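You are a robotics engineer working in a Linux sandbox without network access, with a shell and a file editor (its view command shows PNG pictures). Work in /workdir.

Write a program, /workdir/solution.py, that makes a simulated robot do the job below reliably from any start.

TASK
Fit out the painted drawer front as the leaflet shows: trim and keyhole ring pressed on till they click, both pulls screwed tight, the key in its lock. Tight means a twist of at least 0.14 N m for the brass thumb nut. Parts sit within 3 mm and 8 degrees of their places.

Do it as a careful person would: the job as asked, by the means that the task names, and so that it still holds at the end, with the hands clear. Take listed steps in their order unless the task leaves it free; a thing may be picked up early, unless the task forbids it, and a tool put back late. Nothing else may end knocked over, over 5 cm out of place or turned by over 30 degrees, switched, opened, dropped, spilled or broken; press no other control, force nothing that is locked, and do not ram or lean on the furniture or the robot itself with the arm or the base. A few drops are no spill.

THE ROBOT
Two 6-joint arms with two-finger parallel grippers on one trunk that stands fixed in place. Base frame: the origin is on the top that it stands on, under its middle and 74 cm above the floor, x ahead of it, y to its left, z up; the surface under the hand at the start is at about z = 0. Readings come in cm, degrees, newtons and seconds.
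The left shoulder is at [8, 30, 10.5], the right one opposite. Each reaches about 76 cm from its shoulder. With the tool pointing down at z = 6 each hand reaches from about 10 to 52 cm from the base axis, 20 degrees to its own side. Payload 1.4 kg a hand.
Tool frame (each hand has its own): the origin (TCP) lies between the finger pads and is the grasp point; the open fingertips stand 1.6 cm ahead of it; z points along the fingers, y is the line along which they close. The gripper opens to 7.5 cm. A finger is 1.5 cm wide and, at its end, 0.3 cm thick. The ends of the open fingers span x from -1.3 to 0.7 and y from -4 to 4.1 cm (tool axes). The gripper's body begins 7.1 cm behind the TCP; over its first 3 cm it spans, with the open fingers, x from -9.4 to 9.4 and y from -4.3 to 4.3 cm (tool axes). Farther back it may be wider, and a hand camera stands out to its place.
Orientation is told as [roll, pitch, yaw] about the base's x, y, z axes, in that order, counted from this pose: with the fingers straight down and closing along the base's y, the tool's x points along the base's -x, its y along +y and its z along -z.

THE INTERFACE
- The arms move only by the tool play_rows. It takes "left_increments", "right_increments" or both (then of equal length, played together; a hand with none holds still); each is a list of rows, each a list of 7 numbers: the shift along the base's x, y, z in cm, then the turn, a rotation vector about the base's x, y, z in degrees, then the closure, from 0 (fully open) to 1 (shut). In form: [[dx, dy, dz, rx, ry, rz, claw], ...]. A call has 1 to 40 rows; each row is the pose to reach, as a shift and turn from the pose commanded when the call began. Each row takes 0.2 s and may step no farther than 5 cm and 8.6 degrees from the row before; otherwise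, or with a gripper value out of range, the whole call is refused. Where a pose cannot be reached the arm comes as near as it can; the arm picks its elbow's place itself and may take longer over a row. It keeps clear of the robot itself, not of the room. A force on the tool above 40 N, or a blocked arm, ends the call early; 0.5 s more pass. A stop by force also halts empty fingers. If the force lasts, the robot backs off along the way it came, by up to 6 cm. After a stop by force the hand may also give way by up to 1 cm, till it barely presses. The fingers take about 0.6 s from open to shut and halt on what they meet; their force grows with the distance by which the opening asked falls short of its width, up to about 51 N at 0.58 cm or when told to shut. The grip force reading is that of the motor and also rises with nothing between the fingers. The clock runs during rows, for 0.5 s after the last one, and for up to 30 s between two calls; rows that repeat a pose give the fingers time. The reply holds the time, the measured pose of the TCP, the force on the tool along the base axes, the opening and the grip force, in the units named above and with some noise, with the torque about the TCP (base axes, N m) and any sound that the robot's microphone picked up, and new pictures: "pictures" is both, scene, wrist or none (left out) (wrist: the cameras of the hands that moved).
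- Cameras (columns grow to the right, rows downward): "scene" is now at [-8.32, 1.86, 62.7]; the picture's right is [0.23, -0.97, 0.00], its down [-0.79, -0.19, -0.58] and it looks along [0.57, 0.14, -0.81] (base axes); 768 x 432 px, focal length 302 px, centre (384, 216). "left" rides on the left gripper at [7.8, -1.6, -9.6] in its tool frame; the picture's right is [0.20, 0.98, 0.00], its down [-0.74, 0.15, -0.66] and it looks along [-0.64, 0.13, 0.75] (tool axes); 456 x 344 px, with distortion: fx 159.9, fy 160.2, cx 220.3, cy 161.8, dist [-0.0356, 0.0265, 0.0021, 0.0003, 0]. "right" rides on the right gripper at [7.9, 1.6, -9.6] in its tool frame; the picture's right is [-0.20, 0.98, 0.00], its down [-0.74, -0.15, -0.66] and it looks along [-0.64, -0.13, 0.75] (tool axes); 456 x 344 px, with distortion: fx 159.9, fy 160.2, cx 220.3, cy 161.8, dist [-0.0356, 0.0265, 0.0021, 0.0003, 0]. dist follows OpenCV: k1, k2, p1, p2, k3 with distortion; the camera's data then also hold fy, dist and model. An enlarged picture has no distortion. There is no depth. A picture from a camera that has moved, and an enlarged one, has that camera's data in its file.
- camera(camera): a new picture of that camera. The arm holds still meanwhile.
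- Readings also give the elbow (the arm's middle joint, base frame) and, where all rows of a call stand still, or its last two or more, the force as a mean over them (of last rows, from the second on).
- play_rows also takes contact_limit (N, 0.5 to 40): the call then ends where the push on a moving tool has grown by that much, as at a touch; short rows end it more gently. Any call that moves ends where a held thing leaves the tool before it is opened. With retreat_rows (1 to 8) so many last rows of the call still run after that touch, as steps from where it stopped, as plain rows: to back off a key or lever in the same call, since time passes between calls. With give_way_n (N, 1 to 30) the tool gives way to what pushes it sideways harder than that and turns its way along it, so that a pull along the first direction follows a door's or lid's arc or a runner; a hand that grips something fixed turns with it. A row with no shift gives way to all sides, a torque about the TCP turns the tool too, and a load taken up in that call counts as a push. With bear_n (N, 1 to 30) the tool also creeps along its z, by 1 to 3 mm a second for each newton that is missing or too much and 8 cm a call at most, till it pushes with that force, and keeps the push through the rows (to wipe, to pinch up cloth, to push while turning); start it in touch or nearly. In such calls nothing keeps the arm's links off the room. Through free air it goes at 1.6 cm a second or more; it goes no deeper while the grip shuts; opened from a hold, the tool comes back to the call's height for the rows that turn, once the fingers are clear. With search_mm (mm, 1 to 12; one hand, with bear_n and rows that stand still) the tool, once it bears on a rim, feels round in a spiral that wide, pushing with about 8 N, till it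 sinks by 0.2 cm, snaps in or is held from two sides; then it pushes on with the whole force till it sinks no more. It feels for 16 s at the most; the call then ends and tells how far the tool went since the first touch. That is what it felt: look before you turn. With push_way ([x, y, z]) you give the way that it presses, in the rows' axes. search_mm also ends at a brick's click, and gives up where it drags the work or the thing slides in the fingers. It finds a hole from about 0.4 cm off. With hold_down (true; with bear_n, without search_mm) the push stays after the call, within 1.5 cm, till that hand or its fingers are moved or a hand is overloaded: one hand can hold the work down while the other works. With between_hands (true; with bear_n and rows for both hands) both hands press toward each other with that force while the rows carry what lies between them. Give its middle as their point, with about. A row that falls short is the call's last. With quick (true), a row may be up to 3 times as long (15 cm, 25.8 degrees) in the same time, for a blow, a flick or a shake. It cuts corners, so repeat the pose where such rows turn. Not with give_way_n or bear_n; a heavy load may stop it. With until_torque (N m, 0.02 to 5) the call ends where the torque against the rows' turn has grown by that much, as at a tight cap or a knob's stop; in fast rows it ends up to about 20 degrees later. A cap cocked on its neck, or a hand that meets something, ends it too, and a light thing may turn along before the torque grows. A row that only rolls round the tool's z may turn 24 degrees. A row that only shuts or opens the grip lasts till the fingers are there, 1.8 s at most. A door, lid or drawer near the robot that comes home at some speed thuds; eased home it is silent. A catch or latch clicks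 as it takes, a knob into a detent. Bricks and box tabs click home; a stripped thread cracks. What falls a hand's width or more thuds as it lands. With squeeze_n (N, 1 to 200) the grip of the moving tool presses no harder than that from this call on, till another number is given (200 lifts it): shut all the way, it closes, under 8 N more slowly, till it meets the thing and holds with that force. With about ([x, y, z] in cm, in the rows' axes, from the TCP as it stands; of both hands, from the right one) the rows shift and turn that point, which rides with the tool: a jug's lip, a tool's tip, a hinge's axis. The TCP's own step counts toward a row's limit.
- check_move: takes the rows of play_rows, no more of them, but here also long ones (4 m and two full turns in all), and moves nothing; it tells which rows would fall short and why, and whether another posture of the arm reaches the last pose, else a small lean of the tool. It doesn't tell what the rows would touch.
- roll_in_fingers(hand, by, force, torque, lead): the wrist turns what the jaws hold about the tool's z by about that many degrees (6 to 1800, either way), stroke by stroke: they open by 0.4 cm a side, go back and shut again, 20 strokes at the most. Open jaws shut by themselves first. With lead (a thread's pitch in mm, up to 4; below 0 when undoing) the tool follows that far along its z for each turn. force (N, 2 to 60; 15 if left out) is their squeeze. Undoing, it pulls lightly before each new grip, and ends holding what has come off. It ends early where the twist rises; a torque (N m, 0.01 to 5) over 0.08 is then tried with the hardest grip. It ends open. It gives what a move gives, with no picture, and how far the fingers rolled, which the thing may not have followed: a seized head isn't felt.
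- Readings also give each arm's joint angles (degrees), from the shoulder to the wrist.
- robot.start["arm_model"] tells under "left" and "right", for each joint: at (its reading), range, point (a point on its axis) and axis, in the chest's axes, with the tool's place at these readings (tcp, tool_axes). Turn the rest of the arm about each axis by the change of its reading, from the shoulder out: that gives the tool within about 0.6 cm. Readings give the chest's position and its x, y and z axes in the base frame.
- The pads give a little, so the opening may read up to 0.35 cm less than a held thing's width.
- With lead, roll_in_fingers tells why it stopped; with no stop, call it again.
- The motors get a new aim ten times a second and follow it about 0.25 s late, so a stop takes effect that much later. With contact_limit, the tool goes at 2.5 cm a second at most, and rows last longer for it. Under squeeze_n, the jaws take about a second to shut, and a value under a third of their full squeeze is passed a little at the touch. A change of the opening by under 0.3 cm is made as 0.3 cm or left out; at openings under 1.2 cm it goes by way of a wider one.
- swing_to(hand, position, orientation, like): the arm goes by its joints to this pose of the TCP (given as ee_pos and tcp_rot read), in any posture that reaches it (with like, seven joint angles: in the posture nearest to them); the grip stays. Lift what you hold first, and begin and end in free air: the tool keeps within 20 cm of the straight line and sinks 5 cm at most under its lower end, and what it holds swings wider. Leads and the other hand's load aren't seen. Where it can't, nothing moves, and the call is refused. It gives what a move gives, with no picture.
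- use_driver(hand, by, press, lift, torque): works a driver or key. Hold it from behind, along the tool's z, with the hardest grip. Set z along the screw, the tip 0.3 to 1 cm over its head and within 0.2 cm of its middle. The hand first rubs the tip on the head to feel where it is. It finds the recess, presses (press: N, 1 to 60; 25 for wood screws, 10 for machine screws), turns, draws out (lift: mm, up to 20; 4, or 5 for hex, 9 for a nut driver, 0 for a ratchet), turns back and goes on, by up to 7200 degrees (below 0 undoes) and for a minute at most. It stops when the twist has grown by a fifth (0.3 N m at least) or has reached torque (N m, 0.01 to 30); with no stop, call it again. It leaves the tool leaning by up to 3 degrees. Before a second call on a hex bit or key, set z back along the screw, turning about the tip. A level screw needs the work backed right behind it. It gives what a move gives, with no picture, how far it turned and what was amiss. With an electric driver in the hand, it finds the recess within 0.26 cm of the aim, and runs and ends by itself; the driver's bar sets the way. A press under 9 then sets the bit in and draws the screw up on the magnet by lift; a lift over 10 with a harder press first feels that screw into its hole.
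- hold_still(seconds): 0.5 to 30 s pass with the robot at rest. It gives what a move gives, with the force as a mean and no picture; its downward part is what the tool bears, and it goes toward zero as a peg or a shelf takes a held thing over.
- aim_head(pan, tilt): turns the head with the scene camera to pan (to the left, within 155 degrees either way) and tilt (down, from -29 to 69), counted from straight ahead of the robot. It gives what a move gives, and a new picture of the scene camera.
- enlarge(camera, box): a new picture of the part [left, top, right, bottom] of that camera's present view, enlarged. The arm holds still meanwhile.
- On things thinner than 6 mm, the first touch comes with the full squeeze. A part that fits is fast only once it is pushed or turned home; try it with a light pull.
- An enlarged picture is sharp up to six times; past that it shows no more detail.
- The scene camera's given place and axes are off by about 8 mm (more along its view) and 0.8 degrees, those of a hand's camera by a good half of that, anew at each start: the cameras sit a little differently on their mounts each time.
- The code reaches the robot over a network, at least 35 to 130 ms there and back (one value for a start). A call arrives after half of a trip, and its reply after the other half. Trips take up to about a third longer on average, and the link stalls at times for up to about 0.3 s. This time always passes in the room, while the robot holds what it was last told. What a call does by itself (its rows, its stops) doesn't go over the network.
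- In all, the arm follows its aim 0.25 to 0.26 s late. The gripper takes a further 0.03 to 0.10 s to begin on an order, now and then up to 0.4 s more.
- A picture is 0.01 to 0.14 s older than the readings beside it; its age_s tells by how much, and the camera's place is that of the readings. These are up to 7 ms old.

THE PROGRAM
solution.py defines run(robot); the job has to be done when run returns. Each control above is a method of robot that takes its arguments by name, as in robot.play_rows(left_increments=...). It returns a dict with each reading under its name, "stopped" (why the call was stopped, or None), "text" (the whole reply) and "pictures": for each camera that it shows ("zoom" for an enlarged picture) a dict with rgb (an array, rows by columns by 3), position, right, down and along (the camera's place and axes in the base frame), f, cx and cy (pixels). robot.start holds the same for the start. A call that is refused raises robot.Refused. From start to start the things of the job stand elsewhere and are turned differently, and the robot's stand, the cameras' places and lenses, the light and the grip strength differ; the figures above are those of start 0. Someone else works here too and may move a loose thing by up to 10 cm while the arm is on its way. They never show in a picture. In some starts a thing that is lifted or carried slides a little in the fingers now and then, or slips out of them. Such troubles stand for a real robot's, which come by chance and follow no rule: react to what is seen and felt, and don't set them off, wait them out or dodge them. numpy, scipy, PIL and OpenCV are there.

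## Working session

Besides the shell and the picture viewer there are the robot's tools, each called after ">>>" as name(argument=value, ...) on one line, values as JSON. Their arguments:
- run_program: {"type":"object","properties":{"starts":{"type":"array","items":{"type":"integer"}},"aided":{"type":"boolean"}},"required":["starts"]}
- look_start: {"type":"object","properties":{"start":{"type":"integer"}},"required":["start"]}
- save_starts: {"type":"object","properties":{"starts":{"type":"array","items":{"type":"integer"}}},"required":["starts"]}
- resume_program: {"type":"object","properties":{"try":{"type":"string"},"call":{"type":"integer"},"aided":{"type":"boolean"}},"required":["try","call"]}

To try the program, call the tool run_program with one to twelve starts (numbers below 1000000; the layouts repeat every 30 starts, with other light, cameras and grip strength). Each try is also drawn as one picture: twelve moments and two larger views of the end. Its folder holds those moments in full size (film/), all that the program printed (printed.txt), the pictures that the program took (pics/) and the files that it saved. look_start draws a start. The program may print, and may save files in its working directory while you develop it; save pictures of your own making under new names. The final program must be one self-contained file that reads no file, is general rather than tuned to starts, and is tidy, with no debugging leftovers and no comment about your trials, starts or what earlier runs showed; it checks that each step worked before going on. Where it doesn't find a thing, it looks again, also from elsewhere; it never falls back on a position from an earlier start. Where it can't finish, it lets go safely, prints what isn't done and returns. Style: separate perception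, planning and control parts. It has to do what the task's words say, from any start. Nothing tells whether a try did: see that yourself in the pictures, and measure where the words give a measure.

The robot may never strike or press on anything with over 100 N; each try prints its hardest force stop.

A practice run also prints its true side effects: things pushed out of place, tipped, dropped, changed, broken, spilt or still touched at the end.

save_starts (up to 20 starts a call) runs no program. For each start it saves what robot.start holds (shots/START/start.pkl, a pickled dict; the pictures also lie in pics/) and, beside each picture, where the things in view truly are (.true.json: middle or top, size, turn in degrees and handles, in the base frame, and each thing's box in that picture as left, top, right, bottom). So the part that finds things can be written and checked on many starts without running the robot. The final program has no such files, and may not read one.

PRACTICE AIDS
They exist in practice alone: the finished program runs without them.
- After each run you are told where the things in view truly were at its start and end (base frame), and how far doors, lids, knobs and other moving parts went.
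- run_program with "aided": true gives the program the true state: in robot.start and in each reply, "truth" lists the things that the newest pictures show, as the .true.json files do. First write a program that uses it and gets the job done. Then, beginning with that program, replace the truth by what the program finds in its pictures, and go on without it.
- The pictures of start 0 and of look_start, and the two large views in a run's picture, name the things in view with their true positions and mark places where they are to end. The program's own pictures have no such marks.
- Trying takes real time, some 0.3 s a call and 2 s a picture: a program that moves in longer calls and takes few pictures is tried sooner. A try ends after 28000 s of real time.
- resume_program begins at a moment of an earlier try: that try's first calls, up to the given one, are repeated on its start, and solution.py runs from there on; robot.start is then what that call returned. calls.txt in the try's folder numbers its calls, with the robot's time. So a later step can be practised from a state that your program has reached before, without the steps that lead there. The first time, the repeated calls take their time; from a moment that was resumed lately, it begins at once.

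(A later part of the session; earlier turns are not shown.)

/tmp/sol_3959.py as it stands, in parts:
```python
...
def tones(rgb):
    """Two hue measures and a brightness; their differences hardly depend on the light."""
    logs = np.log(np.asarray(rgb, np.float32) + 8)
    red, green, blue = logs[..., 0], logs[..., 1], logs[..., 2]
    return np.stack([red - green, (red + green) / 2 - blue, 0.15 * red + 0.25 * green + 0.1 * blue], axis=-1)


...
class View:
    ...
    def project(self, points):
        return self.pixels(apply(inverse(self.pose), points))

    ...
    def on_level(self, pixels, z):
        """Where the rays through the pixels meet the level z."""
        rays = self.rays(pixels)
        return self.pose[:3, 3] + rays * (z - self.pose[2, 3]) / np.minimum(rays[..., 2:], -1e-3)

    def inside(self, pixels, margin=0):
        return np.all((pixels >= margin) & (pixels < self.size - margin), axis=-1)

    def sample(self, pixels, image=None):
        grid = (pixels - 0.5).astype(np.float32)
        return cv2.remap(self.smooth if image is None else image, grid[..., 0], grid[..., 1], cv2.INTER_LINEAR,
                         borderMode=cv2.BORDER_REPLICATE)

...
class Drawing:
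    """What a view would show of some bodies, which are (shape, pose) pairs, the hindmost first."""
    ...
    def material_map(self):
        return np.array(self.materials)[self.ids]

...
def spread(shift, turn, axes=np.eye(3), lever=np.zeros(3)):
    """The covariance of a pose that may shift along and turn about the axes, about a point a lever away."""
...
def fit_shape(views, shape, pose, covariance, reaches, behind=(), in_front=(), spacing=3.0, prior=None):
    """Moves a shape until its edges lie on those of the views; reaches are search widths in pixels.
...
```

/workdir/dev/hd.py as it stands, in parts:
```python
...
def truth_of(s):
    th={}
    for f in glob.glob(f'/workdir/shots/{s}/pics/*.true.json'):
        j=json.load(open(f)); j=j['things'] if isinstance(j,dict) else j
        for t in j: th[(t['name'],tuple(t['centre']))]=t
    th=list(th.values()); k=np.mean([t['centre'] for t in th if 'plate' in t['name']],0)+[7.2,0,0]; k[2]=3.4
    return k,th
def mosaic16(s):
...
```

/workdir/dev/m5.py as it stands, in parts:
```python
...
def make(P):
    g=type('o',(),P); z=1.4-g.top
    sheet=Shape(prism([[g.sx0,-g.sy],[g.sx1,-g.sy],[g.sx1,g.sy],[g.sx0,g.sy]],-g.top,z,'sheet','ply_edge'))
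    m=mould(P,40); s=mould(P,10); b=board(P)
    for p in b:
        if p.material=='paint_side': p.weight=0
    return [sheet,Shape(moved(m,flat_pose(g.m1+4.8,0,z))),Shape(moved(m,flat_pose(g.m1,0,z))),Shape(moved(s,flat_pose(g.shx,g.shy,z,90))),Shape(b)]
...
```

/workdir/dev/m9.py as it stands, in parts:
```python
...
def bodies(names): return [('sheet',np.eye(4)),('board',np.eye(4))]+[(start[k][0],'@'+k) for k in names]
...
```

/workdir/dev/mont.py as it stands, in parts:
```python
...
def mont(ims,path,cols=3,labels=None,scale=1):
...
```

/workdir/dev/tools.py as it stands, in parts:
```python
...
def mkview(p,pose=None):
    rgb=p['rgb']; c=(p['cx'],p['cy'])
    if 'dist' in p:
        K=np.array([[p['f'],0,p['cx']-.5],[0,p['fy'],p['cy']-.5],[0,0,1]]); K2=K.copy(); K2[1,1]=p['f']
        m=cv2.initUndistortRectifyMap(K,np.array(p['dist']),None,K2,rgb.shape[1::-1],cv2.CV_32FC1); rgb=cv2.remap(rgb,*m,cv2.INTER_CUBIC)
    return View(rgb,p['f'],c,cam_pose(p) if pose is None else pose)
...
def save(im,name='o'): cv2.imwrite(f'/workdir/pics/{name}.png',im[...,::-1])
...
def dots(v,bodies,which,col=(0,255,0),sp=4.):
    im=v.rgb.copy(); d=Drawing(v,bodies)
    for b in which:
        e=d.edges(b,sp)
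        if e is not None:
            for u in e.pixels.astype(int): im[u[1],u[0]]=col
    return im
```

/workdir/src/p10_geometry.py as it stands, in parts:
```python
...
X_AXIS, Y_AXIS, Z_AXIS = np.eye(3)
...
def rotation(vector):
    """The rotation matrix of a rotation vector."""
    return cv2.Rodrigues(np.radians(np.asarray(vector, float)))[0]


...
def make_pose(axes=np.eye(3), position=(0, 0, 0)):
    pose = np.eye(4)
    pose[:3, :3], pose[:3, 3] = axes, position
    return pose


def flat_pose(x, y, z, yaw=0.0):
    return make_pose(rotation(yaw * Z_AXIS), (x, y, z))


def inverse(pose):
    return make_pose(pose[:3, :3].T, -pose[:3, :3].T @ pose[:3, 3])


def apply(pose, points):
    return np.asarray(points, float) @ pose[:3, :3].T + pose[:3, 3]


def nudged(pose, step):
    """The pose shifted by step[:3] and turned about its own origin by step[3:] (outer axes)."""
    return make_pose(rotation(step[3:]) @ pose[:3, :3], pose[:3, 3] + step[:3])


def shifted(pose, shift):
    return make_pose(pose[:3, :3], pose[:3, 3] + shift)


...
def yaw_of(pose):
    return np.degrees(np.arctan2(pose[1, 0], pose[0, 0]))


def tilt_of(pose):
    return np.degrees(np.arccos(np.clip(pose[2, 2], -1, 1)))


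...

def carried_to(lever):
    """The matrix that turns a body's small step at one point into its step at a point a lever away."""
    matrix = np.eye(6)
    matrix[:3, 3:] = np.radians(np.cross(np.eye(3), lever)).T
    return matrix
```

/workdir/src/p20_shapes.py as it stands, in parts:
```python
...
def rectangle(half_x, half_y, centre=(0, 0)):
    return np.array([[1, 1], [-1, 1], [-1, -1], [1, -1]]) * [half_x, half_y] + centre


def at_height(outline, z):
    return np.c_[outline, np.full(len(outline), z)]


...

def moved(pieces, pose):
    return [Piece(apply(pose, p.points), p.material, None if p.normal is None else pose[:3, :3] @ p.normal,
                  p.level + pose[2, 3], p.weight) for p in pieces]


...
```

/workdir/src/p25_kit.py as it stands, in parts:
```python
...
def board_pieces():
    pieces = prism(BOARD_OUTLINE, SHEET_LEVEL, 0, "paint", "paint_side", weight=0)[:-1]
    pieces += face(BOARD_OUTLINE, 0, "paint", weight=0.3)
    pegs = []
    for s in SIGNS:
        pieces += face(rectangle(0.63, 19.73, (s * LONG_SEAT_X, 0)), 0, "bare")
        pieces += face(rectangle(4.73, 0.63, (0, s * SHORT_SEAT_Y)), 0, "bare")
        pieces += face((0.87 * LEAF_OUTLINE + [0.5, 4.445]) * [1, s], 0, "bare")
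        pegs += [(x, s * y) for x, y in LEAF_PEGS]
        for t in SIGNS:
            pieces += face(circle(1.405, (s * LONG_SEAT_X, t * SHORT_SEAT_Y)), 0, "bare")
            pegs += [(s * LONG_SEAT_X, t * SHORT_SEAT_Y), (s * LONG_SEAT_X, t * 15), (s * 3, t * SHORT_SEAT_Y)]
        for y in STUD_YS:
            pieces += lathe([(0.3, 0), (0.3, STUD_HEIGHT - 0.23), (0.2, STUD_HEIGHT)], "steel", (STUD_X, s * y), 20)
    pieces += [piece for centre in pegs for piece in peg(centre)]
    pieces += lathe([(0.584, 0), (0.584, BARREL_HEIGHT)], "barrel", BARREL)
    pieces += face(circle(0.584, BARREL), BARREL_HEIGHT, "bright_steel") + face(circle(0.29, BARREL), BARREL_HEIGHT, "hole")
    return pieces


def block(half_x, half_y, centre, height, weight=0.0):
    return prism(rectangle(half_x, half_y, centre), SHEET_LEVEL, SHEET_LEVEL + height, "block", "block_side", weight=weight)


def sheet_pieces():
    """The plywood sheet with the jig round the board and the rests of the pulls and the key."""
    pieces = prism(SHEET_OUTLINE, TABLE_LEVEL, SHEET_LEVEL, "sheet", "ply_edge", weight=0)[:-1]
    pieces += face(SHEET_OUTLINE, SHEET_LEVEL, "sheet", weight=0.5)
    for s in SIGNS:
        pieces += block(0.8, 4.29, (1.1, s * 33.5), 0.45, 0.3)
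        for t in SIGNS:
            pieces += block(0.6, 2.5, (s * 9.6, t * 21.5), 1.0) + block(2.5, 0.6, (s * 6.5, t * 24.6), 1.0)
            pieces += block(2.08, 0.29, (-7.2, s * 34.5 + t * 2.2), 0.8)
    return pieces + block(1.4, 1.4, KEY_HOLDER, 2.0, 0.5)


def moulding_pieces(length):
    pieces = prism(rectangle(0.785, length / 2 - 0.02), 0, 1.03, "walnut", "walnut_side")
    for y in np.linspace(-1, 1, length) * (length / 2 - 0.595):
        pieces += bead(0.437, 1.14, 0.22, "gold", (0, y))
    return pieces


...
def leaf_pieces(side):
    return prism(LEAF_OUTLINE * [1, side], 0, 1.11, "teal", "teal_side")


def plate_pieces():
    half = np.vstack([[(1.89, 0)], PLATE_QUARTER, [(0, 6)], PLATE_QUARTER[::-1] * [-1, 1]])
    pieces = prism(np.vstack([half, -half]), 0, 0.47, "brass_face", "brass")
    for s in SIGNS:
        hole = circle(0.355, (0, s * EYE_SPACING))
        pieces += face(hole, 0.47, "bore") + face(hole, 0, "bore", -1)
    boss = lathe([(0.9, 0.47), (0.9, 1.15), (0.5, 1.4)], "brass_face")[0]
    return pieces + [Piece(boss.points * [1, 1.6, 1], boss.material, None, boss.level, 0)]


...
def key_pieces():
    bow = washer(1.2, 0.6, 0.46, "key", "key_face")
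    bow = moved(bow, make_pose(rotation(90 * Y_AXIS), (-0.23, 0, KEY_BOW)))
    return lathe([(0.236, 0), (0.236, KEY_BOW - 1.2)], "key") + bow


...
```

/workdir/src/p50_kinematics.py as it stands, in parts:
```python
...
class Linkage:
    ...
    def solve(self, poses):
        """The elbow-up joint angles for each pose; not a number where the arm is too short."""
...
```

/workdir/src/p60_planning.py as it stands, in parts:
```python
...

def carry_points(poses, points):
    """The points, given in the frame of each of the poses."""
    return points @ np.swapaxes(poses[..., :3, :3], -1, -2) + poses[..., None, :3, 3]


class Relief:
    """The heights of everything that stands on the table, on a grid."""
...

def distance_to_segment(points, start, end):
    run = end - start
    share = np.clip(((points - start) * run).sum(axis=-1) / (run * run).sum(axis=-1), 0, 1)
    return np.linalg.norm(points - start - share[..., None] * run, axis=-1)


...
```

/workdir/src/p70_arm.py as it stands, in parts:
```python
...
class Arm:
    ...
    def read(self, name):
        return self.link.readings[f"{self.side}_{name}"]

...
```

```bash
cd /workdir && cat > src/p28_bench.py <<'E'


class Relief:
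    """The heights of things that stand on the table, on a grid."""
    CELL, CORNER, CELLS = 0.15, np.array([-36.0, -66.0]), (560, 880)

    def __init__(self, pieces=()):
        self.heights = np.full(self.CELLS, TABLE_LEVEL, np.float32)
        for piece in sorted(pieces, key=lambda piece: piece.points[:, 2].max()):
            cells = (((piece.points[:, :2] - self.CORNER) / self.CELL - 0.5)[:, ::-1] * 16).astype(np.int32)
            outline = cv2.convexHull(cells) if piece.normal is None else cells
            cv2.fillPoly(self.heights, [outline], float(piece.points[:, 2].max()), shift=4)
        self.widened = {}

    @classmethod
    def places(cls):
        """The middle of each cell, on the table."""
        grid = (np.stack(np.indices(cls.CELLS, np.float32), axis=-1) + 0.5) * cls.CELL + cls.CORNER
        return np.dstack([grid, np.full(cls.CELLS, TABLE_LEVEL)])

    @classmethod
    def brush(cls, radius):
        size = 2 * int(round(radius / cls.CELL)) + 1
        return cv2.getStructuringElement(cv2.MORPH_ELLIPSE, (size, size))

    def height(self, points, margin=0.0):
        """The greatest height within the margin round each point; with a margin below zero, the least."""
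        if margin not in self.widened:
            self.widened[margin] = (cv2.dilate if margin > 0 else cv2.erode)(self.heights, self.brush(abs(margin)))
        cells = np.clip(((points[..., :2] - self.CORNER) / self.CELL).astype(int), 0, np.array(self.CELLS) - 1)
        return self.widened[margin][cells[..., 0], cells[..., 1]]

    def clearance(self, poses, points, margin=0.0):
        """How far the lowest of the points stays above things, in each of the poses."""
        points = carry_points(poses, points)
        return (points[..., 2] - self.height(points, margin)).min(axis=-1)

    def landed(self, shape, pose, way):
        """The pose moved to where the shape, coming along the way, first touches something."""
        poses = np.array([shifted(pose, way / -way[2] * depth) for depth in np.arange(-6, 6, 0.2)])
        rooms = self.clearance(poses, shape.skin, -0.15)
        first = np.argmax(rooms < 0.2)
        return shifted(poses[first], way / -way[2] * max(rooms[first], 0))


class Bench:
    """What is known to be on the table."""

    def __init__(self):
        self.parts, self.clutter, self.made = [], Relief(), {}

    def loose(self, kind=None):
        return [part for part in self.parts if part.seat is None and kind in (None, part.kind)]

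    def free_seats(self, kind):
        return [seat for seat in kind.seats if not any(part.seat is seat for part in self.parts)]

    def missing(self, kind):
        return len(kind.seats) - sum(part.kind is kind for part in self.parts)

    def remembered(self, make, parts):
        key = (make, *((part.kind.name, part.pose.tobytes(), part.seat is None) for part in parts))
        if key not in self.made:
            pieces = list(KIT.pieces)
            for part in parts:
                pieces += moved(part.kind.shape.pieces, part.pose, 0 if part.seat is None else 0.3)
            self.made = dict([*self.made.items()][-3:] + [(key, make(pieces))])
        return self.made[key]

    def scenery(self, without=()):
        """The kit and the parts as one shape, in which the edges of loose parts don't count."""
        return self.remembered(Shape, [part for part in self.parts if part not in without])

    def relief(self, without=()):
        return self.remembered(Relief, [part for part in self.parts if part not in without])
E
cat > src/p35_finding.py <<'E'


# ======================================================================================
# Perception: finding the kit and its loose parts
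# ======================================================================================

# The tones of the parts' materials, how widely they scatter, and the materials that have them.
LOOKS = [((0.28, 1.0, 2.35), (0.07, 0.22, 0.17), ("brass", "brass_face", "bore", "gold", "orange")),
         ((0.29, 0.41, 2.05), (0.06, 0.1, 0.17), ("walnut", "walnut_side")),
         ((-0.7, -0.2, 2.3), (0.25, 0.2, 0.18), ("teal", "teal_side")),
         ((0.08, 0.18, 2.36), (0.04, 0.09, 0.1), ("key", "key_face"))]
LOOK_OF = np.array([next((i for i, look in enumerate(LOOKS) if name in look[2]), -1) for name in MATERIALS])
GROUND_SCATTER = np.array([0.035, 0.08, 0.13], np.float32)
SEARCHED = rectangle(30, 55, (5, 0))


def within(points, outline):
    return np.all((points[..., :2] > outline.min(axis=0)) & (points[..., :2] < outline.max(axis=0)), axis=-1)


def find_kit(view):
    """The fit of the kit to a view given in the base frame, by way of the board's paint."""
    cell, half = 0.5, 140
    places = np.dstack([*(np.indices((2 * half, 2 * half)) - half) * cell + [[[30]], [[0]]],
                        np.full((2 * half, 2 * half), -TABLE_LEVEL)])
    pixels = view.project(places)
    tone = tones(view.sample(pixels))
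    painted = (tone[..., 0] > 0.25) & (tone[..., 1] > 0.7) & (tone[..., 1] > 1.3 * tone[..., 0]) & view.inside(pixels)
    guesses = []
    for yaw in range(-45, 46, 3):
        stencil = np.zeros((121, 121), np.float32)
        corners = apply(flat_pose(0, 0, 0, yaw), at_height(BOARD_OUTLINE, 0))[:, 1::-1] / cell + 60
        cv2.fillPoly(stencil, [np.round(corners).astype(np.int32)], 1)
        cover = cv2.filter2D(painted.astype(np.float32), -1, stencil / stencil.sum(), borderType=cv2.BORDER_CONSTANT)
        guesses.append((cover.max(), flat_pose(*places.reshape(-1, 3)[cover.argmax()], yaw)))
    guess = max(guesses, key=lambda guess: guess[0])[1]
    fits = [fit_shape([view], KIT, guess @ flat_pose(0, y, 0), spread(np.array([2, 2, 1]), np.array([1, 1, 3])),
                      [10, 8, 6, 4, 3, 2]) for y in (0, 1.5, -1.5)]
    return max(fits, key=lambda fit: fit.match)


def smooth_field(places, values, scatter):
    """A quadratic function of place through most of the values."""
    x, y = ((places[:, :2] - places[:, :2].mean(axis=0)) / (places[:, :2].std(axis=0) + 2)).T.astype(np.float32)
    terms = np.stack([np.ones_like(x), x, y, x * x, x * y, y * y], axis=1)
    middle, some = np.median(values, axis=0), slice(None, None, len(x) // 2000 + 1)
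    factors = np.zeros((6, 3))
    for width in (4, 3, 2, 1.5, 1, 1):
        misses = (values[some] - middle - terms[some] @ factors) / (scatter * width)
        weighted = terms[some] / (1 + (misses ** 2).sum(axis=1, keepdims=True)) ** 2
        factors = np.linalg.solve(weighted.T @ terms[some] + 5 * np.eye(6), weighted.T @ (values[some] - middle))
    return middle + terms @ factors.astype(np.float32)


@dataclass
class Sighting:
    kind: Kind
    fit: Fit
    area: float
    quality: float


class Finder:
    """Finds the parts that a view shows besides the known bodies."""
    LEAST_QUALITY = 0.3

    def __init__(self, view, bodies, relief, region=SEARCHED):
        self.view, self.bodies, self.relief = view, bodies, relief
        self.coarse = coarse = view.halved() if view.size[0] > 800 else view
        drawing = Drawing(coarse, bodies)
        materials, self.levels = drawing.material_map(), drawing.level_map()
        self.places = coarse.on_level(np.dstack(np.indices(materials.shape)[::-1]) + 0.5, self.levels[..., None])
        tone = tones(coarse.smooth)
        sheet = materials == MATERIALS.index("sheet")
        if sheet.sum() > 200:
            tone += tones(COLOURS["sheet"]) - np.median(tone[sheet], axis=0)
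        self.table = materials == MATERIALS.index("table")
        self.strangeness = np.full(materials.shape, np.nan, np.float32)
        for name in (*GROUNDS, "ply_edge", "block_side", "paint_side"):
            shown = materials == MATERIALS.index(name)
            usual = shown & within(self.places, rectangle(24, 49, (3, 0)))
            if usual.sum() > 30:
                field = smooth_field(self.places[usual], tone[usual], GROUND_SCATTER)
                expected = np.tile(np.median(field, axis=0), (shown.sum(), 1))
                expected[usual[shown]] = field
                self.strangeness[shown] = np.linalg.norm((tone[shown] - expected) / GROUND_SCATTER, axis=1)
        self.odds = np.array([np.minimum(self.strangeness, 4.5) - np.linalg.norm((tone - np.float32(mean)) / np.float32(scatter), axis=2)
                              for mean, scatter, _ in LOOKS])
        self.odds = np.clip(np.nan_to_num(self.odds) / 1.5, -1, 1)
        self.open = within(self.places, region) & ~self.paper()

    def on_grid(self, mask):
        pixels = self.coarse.project(Relief.places())
        return (self.coarse.sample(pixels, mask.astype(np.uint8)) > 0) & self.coarse.inside(pixels)

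    def paper(self):
        """The pixels of the leaflet, whose drawings aren't parts, and of other large foreign things."""
        foreign = self.on_grid(self.table & (self.strangeness > 2.2) & (self.odds[:3].max(axis=0) < 0)).astype(np.uint8)
        foreign = cv2.morphologyEx(foreign, cv2.MORPH_OPEN, Relief.brush(0.45))
        blocked = Relief()
        blocked.heights = cv2.erode(cv2.dilate(foreign, np.ones((31, 31))), np.ones((41, 41)))
        return self.table & (blocked.height(self.places) > 0)

    def clutter(self):
        """A relief of the foreign things: low ones, but rising behind the sheet as the leaflet does."""
        foreign = self.on_grid(self.table & (self.strangeness > 2.5)).astype(np.uint8)
        foreign = cv2.morphologyEx(foreign, cv2.MORPH_OPEN, Relief.brush(0.9))
        foreign = cv2.morphologyEx(foreign, cv2.MORPH_CLOSE, np.ones((31, 31)))
        behind = Relief.places()[..., 0] - SHEET_OUTLINE[:, 0].max() - 4
        relief = Relief()
        relief.heights += (foreign * (3 + np.clip(1.6 * behind, 0, 20))).astype(np.float32)
        return relief

    def scale(self, place):
        """The width of a pixel at that place."""
        return apply(inverse(self.coarse.pose), place)[2] / self.coarse.focal

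    def stencils(self, kind, pose):
        """The corner of a window round the part, and for each look the pixels in it that would have it."""
        low, high = self.coarse.window(apply(pose, kind.shape.corners), 1)
        looks = LOOK_OF[Drawing(self.coarse.cropped(low, high), [(kind.shape, pose)]).material_map()]
        return low, [(look, (looks == look).astype(np.float32)) for look in np.unique(looks) if look >= 0]

    def support(self, kind, pose, reach):
        """The best shift of the part within the reach, the pixels that then speak for it, and its area."""
        low, stencils = self.stencils(kind, pose)
        if not stencils:
            return np.zeros(2), 0, 1
        first = np.maximum(low - reach, 0)
        last = low + stencils[0][1].shape[::-1] + reach
        window = np.s_[first[1]:last[1], first[0]:last[0]]
        odds = self.odds[(slice(None), *window)]
        least = np.where(self.levels[window] > apply(pose, kind.shape.points)[:, 2].min() + 0.5, -0.15, -1).astype(np.float32)
        shared = odds[[look for look, _ in stencils]].max(axis=0)
        votes = sum(cv2.matchTemplate(np.maximum((odds[look] + shared) / 2, least), stencil, cv2.TM_CCORR)
                    for look, stencil in stencils)
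        _, most, _, corner = cv2.minMaxLoc(votes)
        return first + corner - low, most, sum(stencil.sum() for _, stencil in stencils)

    def guesses(self, kind, rows, columns):
        """The likeliest poses of a kind of part on a blob of pixels."""
        pixels, level = np.c_[columns, rows] + 0.5, self.levels[rows, columns].min()
        places = self.coarse.on_level(pixels, level + 0.7)
        middle, centre = places.mean(axis=0), (kind.shape.low + kind.shape.high) / 2
        along = np.linalg.eigh(np.cov(places[:, :2].T))[1][:, 1]
        reach = (np.ptp(pixels, axis=0) / 2).astype(int) + 3
        found, step = [], 30 if kind.shape.radius < 2 else 15
        for tilt in kind.rests:
            for yaw in np.arange(0, 360 / (kind.symmetry if tilt % 180 == 0 else 1), step):
                axes = rotation((np.degrees(np.arctan2(along[1], along[0])) + yaw) * Z_AXIS) @ rotation(tilt * Y_AXIS)
                height = level - ((kind.shape.points - centre) @ axes[2]).min()
                pose = make_pose(axes, self.coarse.on_level(pixels.mean(axis=0), height) - axes @ centre)
                shift, votes, area = self.support(kind, pose, reach)
                if area > 6 * len(pixels):
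                    break
                target = self.coarse.on_level(pixels.mean(axis=0) + shift, height)
                found.append((votes * self.scale(middle) ** 2, votes / area, make_pose(axes, target - axes @ centre)))
        return sorted(found, key=lambda guess: -guess[0])[:4]

    def sighting(self, kind, pose):
        """The fit of a part that lies about so."""
        pose = self.relief.landed(kind.shape, pose, pose[:3, 3] - self.view.pose[:3, 3])
        view = self.view.cropped(*self.view.window(apply(pose, kind.shape.corners), 20))
        tilt = 8 if tilt_of(pose) > 1 else 3
        fit = fit_shape([view], kind.shape, pose, spread(np.array([0.5, 0.5, 0.15]), np.array([tilt, tilt, 10])),
                        [7, 5, 3, 2], self.bodies, spacing=2.0)
        _, votes, area = self.support(kind, fit.pose, 0)
        return Sighting(kind, fit, votes * self.scale(pose[:3, 3]) ** 2, fit.match * min(1, max(votes, 0) / area / 0.6))

    def explain(self, kinds, rows, columns):
        """The best sighting of each kind that could make a blob, the likeliest first."""
        guesses = [(*guess, kind) for kind in kinds for guess in self.guesses(kind, rows, columns) if guess[1] > 0.15]
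        most = max((guess[0] for guess in guesses), default=0)
        sightings = [self.sighting(kind, pose) for area, _, pose, kind in guesses if area > 0.7 * most]
        sightings = [sighting for sighting in sightings if sighting.quality > self.LEAST_QUALITY]
        return sorted(sightings, key=lambda sighting: -sighting.area * sighting.fit.match ** 2)

    def search(self, kinds):
        """For each thing in view that may be a part, the ways to explain it."""
        looks = np.unique([LOOK_OF[MATERIALS.index(piece.material)] for kind in kinds for piece in kind.shape.pieces])
        blobs = ((self.odds[looks].max(axis=0) > 0.5) & self.open).astype(np.uint8)
        blobs = cv2.morphologyEx(cv2.morphologyEx(blobs, cv2.MORPH_CLOSE, np.ones((3, 3))), cv2.MORPH_OPEN, np.ones((3, 3)))
        things = []
        for _ in range(60):
            count, labels, sizes, middles = cv2.connectedComponentsWithStats(blobs)
            areas = [size * self.scale(self.places[int(row), int(column)]) ** 2
                     for size, (column, row) in zip(sizes[1:, cv2.CC_STAT_AREA], middles[1:])]
            if count < 2 or max(areas) < 1.0:
                break
            rows, columns = np.nonzero(labels == 1 + np.argmax(areas))
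            sightings = self.explain(kinds, rows, columns)
            if sightings:
                things.append(sightings)
                drawn = Drawing(self.coarse, [(sightings[0].kind.shape, sightings[0].fit.pose)]).ids > 0
                covered = cv2.dilate(drawn.astype(np.uint8), np.ones((5, 5))) > 0
                self.odds[:, drawn], self.strangeness[covered], blobs[covered] = 0, 0, 0
            if not sightings or blobs[rows, columns].all():
                blobs[rows, columns] = 0
        return things


def assign(things, counts):
    """Chooses one explanation for each thing, and of each kind no more than its count."""
    options = [(sighting.quality * (sighting.area * sighting.fit.match ** 2 / (thing[0].area * thing[0].fit.match ** 2)) ** 2,
                index, sighting) for index, thing in enumerate(things) for sighting in thing]
    chosen = {}
    for merit, index, sighting in sorted(options, key=lambda option: -option[0]):
        room = counts.get(sighting.kind, 0) - sum(other.kind is sighting.kind for other in chosen.values())
        if index not in chosen and room > 0 and merit > Finder.LEAST_QUALITY:
            chosen[index] = sighting
    return list(chosen.values())
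E
python3 - <<'E'
p='/workdir/src/p20_shapes.py'; s=open(p).read()
s=s.replace('''def moved(pieces, pose):''','''def moved(pieces, pose, weight=1.0):''').replace('''p.level + pose[2, 3], p.weight) for p in pieces]''','''p.level + pose[2, 3], p.weight * weight) for p in pieces]''')
open(p,'w').write(s)
p='/workdir/src/p10_geometry.py'; s=open(p).read()
s=s.replace('''def nudged(''','''def carry_points(poses, points):
    """The points, given in the frame of each of the poses."""
    return points @ np.swapaxes(poses[..., :3, :3], -1, -2) + poses[..., None, :3, 3]


def nudged(''').replace("\n\n\n\ndef carried_to","\n\n\ndef carried_to")
open(p,'w').write(s+'\n')
p='/workdir/src/p60_planning.py'; s=open(p).read()
a=s.index('def carry_points'); b=s.index('def distance_to_segment')
open(p,'w').write(s[:a]+s[b:])
E
cat > /tmp/a.py <<'E'
import sys; sys.path.insert(0,'dev')
from hd import *
ims=[]
for s in [int(a) for a in sys.argv[1:]]:
    v,L,o=mosaic16(s); k,th=truth_of(s)
    for p in [L[0][2]['pictures']['scene']]+[o['pictures']['scene'] for n,_,o in L if n=='aim_head']:
        t=time.time(); f=find_kit(mkview(p)); print('kit',(f.pose[:3,3]-k).round(2),'yaw %.1f m %.2f'%(yaw_of(f.pose),f.match),'%.1fs'%(time.time()-t))
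    v.pose=inverse(f.pose)@v.pose
    f=fit_shape([v],KIT,np.eye(4),spread(.5,.5),[9,6,4,3,2]); v.pose=inverse(f.pose)@v.pose
    t=time.time(); b=Bench(); F=Finder(v,[(KIT,np.eye(4))],b.relief()); t1=time.time()-t
    od=F.odds.copy(); op=F.open.copy()
    kinds=[q for q in LEAFLET_ORDER if q is not KEY]; things=F.search(kinds); ch=assign(things,{q:len(q.seats) for q in kinds}); print(s,'time',t1,time.time()-t,len(things),len(ch))
    for T in things:
        print('  *' if any(x in ch for x in T) else '   ',T[0].fit.pose[:3,3].round(1),' | '.join(f'{x.kind.name[:7]} t{tilt_of(x.fit.pose):.0f} y{yaw_of(x.fit.pose):.0f} a{x.area:.1f} m{x.fit.match:.2f} q{x.quality:.2f}' for x in T[:4]))
    im=dots(v,[(KIT,np.eye(4))]+[(x.kind.shape,x.fit.pose) for x in ch],range(1,len(ch)+1),(255,0,255),1.5)
    e=(np.clip(od[[0,2,1]].transpose(1,2,0),0,1)*255*np.where(op,1,.4)[...,None]).astype('u1'); e[~op]+=np.uint8(40)
    c=F.clutter(); cl=cv2.resize(((c.heights+3.4)*10).astype('u1')[::-1,::-1],None,fx=.7,fy=.7)
    save(im,f'f{s}'); ims+=[e,np.dstack([cl]*3)]
mont(ims,'pics/o.png',2)
E
python3 /tmp/a.py 0 5
```

```text
kit [0.02 0.32 0.59] yaw -0.8 m 0.85 0.2s
kit [0.19 0.2  0.67] yaw -0.9 m 0.90 0.2s
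kit [0.16 0.24 0.65] yaw -0.8 m 0.90 0.2s
0 time 0.26711225509643555 7.457821607589722 22 19Traceback (most recent call last):
  File "/tmp/a.py", line 14, in <module>
    print('  *' if any(x in ch for x in T) else '   ',T[0].fit.pose[:3,3].round(1),' | '.join(f'{x.kind.name[:7]} t{tilt_of(x.fit.pose):.0f} y{yaw_of(x.fit.pose):.0f} a{x.area:.1f} m{x.fit.match:.2f} q{x.quality:.2f}' for x in T[:4]))
                   ~~~^^^^^^^^^^^^^^^^^^^^
  File "/tmp/a.py", line 14, in <genexpr>
    print('  *' if any(x in ch for x in T) else '   ',T[0].fit.pose[:3,3].round(1),' | '.join(f'{x.kind.name[:7]} t{tilt_of(x.fit.pose):.0f} y{yaw_of(x.fit.pose):.0f} a{x.area:.1f} m{x.fit.match:.2f} q{x.quality:.2f}' for x in T[:4]))
                       ^^^^^^^
  File "<string>", line 14, in __eq__
  File "<string>", line 15, in __eq__
ValueError: The truth value of an array with more than one element is ambiguous. Use a.any() or a.all()
```

```bash
cd /workdir && sed -i 's/^@dataclass$/@dataclass(eq=False)/' src/p35_finding.py src/p27_parts.py && python3 /tmp/a.py 0 5
```

```text
kit [0.02 0.32 0.59] yaw -0.8 m 0.85 0.2s
kit [0.19 0.2  0.67] yaw -0.9 m 0.90 0.2s
kit [0.16 0.24 0.65] yaw -0.8 m 0.90 0.2s
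0 time 0.27029871940612793 7.686293840408325 22 19
  * [19.5  0.  -2. ] long mo t0 y-180 a64.3 m0.99 q0.99
  * [14.7 -0.  -2. ] long mo t0 y-180 a66.1 m0.99 q0.99
  * [ -7.2 -34.5  -1.2] back pl t1 y-180 a30.1 m0.87 q0.87
  * [-7.2 34.5 -1.2] back pl t0 y180 a29.9 m0.89 q0.89
    [ 31.6 -15.9  -3.5] short m t3 y-176 a11.5 m0.36 q0.32
  * [  9.  -40.3  -2.1] right l t0 y56 a18.0 m0.96 q0.96 | right l t0 y56 a18.0 m0.96 q0.96 | right l t0 y-123 a16.4 m0.67 q0.67 | right l t0 y-123 a16.3 m0.67 q0.67
  * [ 6.5 37.9 -2. ] left le t1 y-116 a17.1 m0.94 q0.94 | left le t1 y-116 a17.1 m0.94 q0.94 | left le t1 y63 a15.9 m0.68 q0.68 | right l t1 y112 a15.2 m0.59 q0.59
  * [  1.1 -33.5  -1.6] bail t1 y-0 a16.4 m0.94 q0.94
  * [-14.6 -22.5  -3.4] short m t1 y-170 a16.6 m0.98 q0.98
  * [ 1.1 33.6 -1.6] bail t1 y-0 a16.0 m0.94 q0.94
  * [10.9 29.1 -2.1] short m t1 y-90 a14.6 m0.98 q0.98
  * [20.2 31.5 -2. ] rosette t0 y-135 a7.7 m0.88 q0.88 | rosette t1 y-136 a7.7 m0.86 q0.86 | rosette t31 y163 a6.2 m0.47 q0.44 | rosette t33 y-118 a6.1 m0.43 q0.39
  * [ 14.8 -26.   -2. ] rosette t1 y-171 a7.4 m0.91 q0.91 | rosette t1 y144 a7.4 m0.91 q0.91 | keyhole t89 y162 a5.4 m0.54 q0.54 | rosette t32 y-150 a6.0 m0.51 q0.47
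  * [13.7 23.6 -2. ] rosette t0 y-114 a7.7 m0.90 q0.90 | rosette t0 y-159 a7.7 m0.89 q0.89 | rosette t31 y-95 a6.2 m0.49 q0.49 | keyhole t48 y-93 a5.2 m0.49 q0.49
  * [ 22.1 -26.8  -1.7] rosette t42 y10 a5.5 m0.65 q0.65 | rosette t28 y-19 a5.2 m0.48 q0.48 | rosette t30 y44 a5.0 m0.41 q0.41 | thumb n t125 y-166 a2.9 m0.39 q0.35
  * [-1.5 43.4 -2.3] thumb n t94 y-100 a5.5 m0.91 q0.91 | thumb n t92 y-142 a5.5 m0.89 q0.89 | thumb n t125 y-117 a5.3 m0.88 q0.88 | thumb n t117 y-90 a5.2 m0.87 q0.87
  * [ 15.4 -39.1  -2.1] thumb n t0 y142 a5.4 m0.88 q0.88 | thumb n t88 y29 a5.1 m0.87 q0.87 | thumb n t122 y146 a5.0 m0.84 q0.84 | thumb n t119 y121 a4.6 m0.77 q0.77
  * [ 15.4 -33.6  -2.1] thumb n t1 y153 a4.8 m0.90 q0.90 | thumb n t91 y110 a4.6 m0.87 q0.87 | thumb n t124 y151 a4.6 m0.86 q0.86 | thumb n t117 y135 a4.2 m0.78 q0.78
  * [15.5 33.6 -2.1] thumb n t1 y-148 a4.6 m0.89 q0.89 | thumb n t90 y-46 a4.4 m0.87 q0.87 | thumb n t122 y-144 a4.5 m0.85 q0.85 | thumb n t120 y-99 a4.0 m0.82 q0.82
    [ 1.8 -7.1  0.9] keyhole t45 y2 a2.9 m0.47 q0.47 | keyhole t45 y-23 a3.1 m0.34 q0.34
    [  2.6 -23.3   1.3] keyhole t103 y-89 a1.8 m0.55 q0.48 | keyhole t77 y-89 a1.7 m0.55 q0.44
  * [ 2.3 23.1  1.7] keyhole t107 y91 a1.8 m0.60 q0.50 | keyhole t108 y83 a1.8 m0.56 q0.47 | keyhole t72 y91 a1.6 m0.58 q0.45 | keyhole t61 y98 a1.5 m0.52 q0.38
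kit [2.28 0.56 0.8 ] yaw -0.6 m 0.27 0.3s
kit [2.13 0.02 0.93] yaw 0.0 m 0.26 0.3s
kit [2.54 0.74 0.89] yaw -0.7 m 0.26 0.3s
5 time 0.3582625389099121 9.879867553710938 21 17
  * [ 8.6 -0.9 -0.3] long mo t4 y179 a55.8 m0.74 q0.74
  * [15.1  0.  -2.6] long mo t2 y-179 a69.1 m0.98 q0.98
  * [-10.8  34.8  -1.9] back pl t3 y-179 a32.6 m0.76 q0.76
  * [-3.4 33.3 -1. ] bail t4 y-0 a17.8 m0.93 q0.93
  * [ 3.6 38.3 -1.7] left le t3 y0 a16.6 m0.88 q0.88 | left le t3 y0 a16.5 m0.88 q0.88 | left le t0 y180 a15.2 m0.56 q0.56 | left le t1 y179 a15.0 m0.55 q0.55
  * [  4.3 -40.1  -2. ] right l t2 y120 a15.3 m0.94 q0.94 | right l t2 y119 a15.1 m0.72 q0.72 | right l t2 y-61 a14.5 m0.73 q0.73 | left le t1 y-108 a13.4 m0.61 q0.61
  * [ 6.1 28.9 -1.7] short m t4 y-90 a13.9 m0.97 q0.97
  * [13.5 55.1 -3.4] short m t12 y-92 a13.8 m0.33 q0.32
  * [15.3 31.3 -2.1] rosette t2 y-177 a8.0 m0.84 q0.84 | rosette t2 y-134 a8.0 m0.84 q0.84 | thumb n t118 y-106 a4.9 m0.58 q0.58 | keyhole t48 y-104 a5.8 m0.52 q0.52
  * [14.5 24.9 -2.1] rosette t3 y-135 a7.4 m0.89 q0.89 | rosette t3 y180 a7.4 m0.87 q0.87 | thumb n t91 y-60 a4.9 m0.62 q0.62 | keyhole t45 y-110 a5.7 m0.48 q0.48
  * [ -2.7 -29.7  -0.9] thumb n t91 y1 a3.2 m0.49 q0.47 | keyhole t44 y-14 a3.2 m0.43 q0.43 | keyhole t44 y13 a3.2 m0.39 q0.39 | thumb n t114 y-166 a3.2 m0.38 q0.37
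  * [ 15.2 -30.8  -2. ] rosette t3 y180 a6.8 m0.93 q0.93 | rosette t3 y136 a6.7 m0.91 q0.91 | keyhole t96 y139 a6.1 m0.55 q0.55 | keyhole t90 y18 a6.0 m0.54 q0.54
  * [ 14.5 -24.5  -2.1] rosette t3 y179 a6.4 m0.90 q0.90 | rosette t3 y135 a6.3 m0.90 q0.90 | keyhole t79 y142 a5.3 m0.56 q0.56 | rosette t24 y56 a5.6 m0.52 q0.50
  * [15.5 38.2 -2. ] keyhole t1 y-166 a5.8 m0.95 q0.95 | thumb n t125 y-103 a5.9 m0.79 q0.79 | thumb n t128 y165 a5.8 m0.79 q0.79 | thumb n t122 y-129 a5.9 m0.78 q0.78
  * [-4.2 42.8 -2.1] thumb n t1 y-140 a4.9 m0.81 q0.81 | thumb n t123 y-156 a5.1 m0.61 q0.61 | thumb n t116 y-120 a4.5 m0.62 q0.62 | keyhole t47 y123 a5.0 m0.50 q0.50
  * [20.  43.  -2.3] thumb n t91 y-78 a4.9 m0.69 q0.69 | thumb n t125 y-159 a4.4 m0.54 q0.54 | thumb n t124 y52 a4.1 m0.54 q0.54 | thumb n t89 y9 a4.2 m0.51 q0.51
  * [ 10.2 -37.6  -2.1] thumb n t1 y138 a4.8 m0.94 q0.94 | thumb n t87 y-85 a4.5 m0.84 q0.84 | thumb n t124 y137 a4.4 m0.84 q0.84 | thumb n t117 y107 a4.1 m0.78 q0.78
    [-5.7 21.3  1.3] keyhole t84 y90 a2.1 m0.32 q0.32
    [ -7.4 -30.7  -1.1] keyhole t55 y1 a2.3 m0.65 q0.65 | keyhole t44 y-25 a2.1 m0.66 q0.59 | keyhole t41 y-60 a1.9 m0.48 q0.42
    [ -3.2 -35.2  -0.7] keyhole t90 y133 a2.2 m0.42 q0.42 | keyhole t90 y-114 a2.2 m0.41 q0.31 | keyhole t88 y27 a2.3 m0.39 q0.39
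    [-10.8 -15.1  -1.1] keyhole t63 y-2 a1.7 m0.35 q0.33
```

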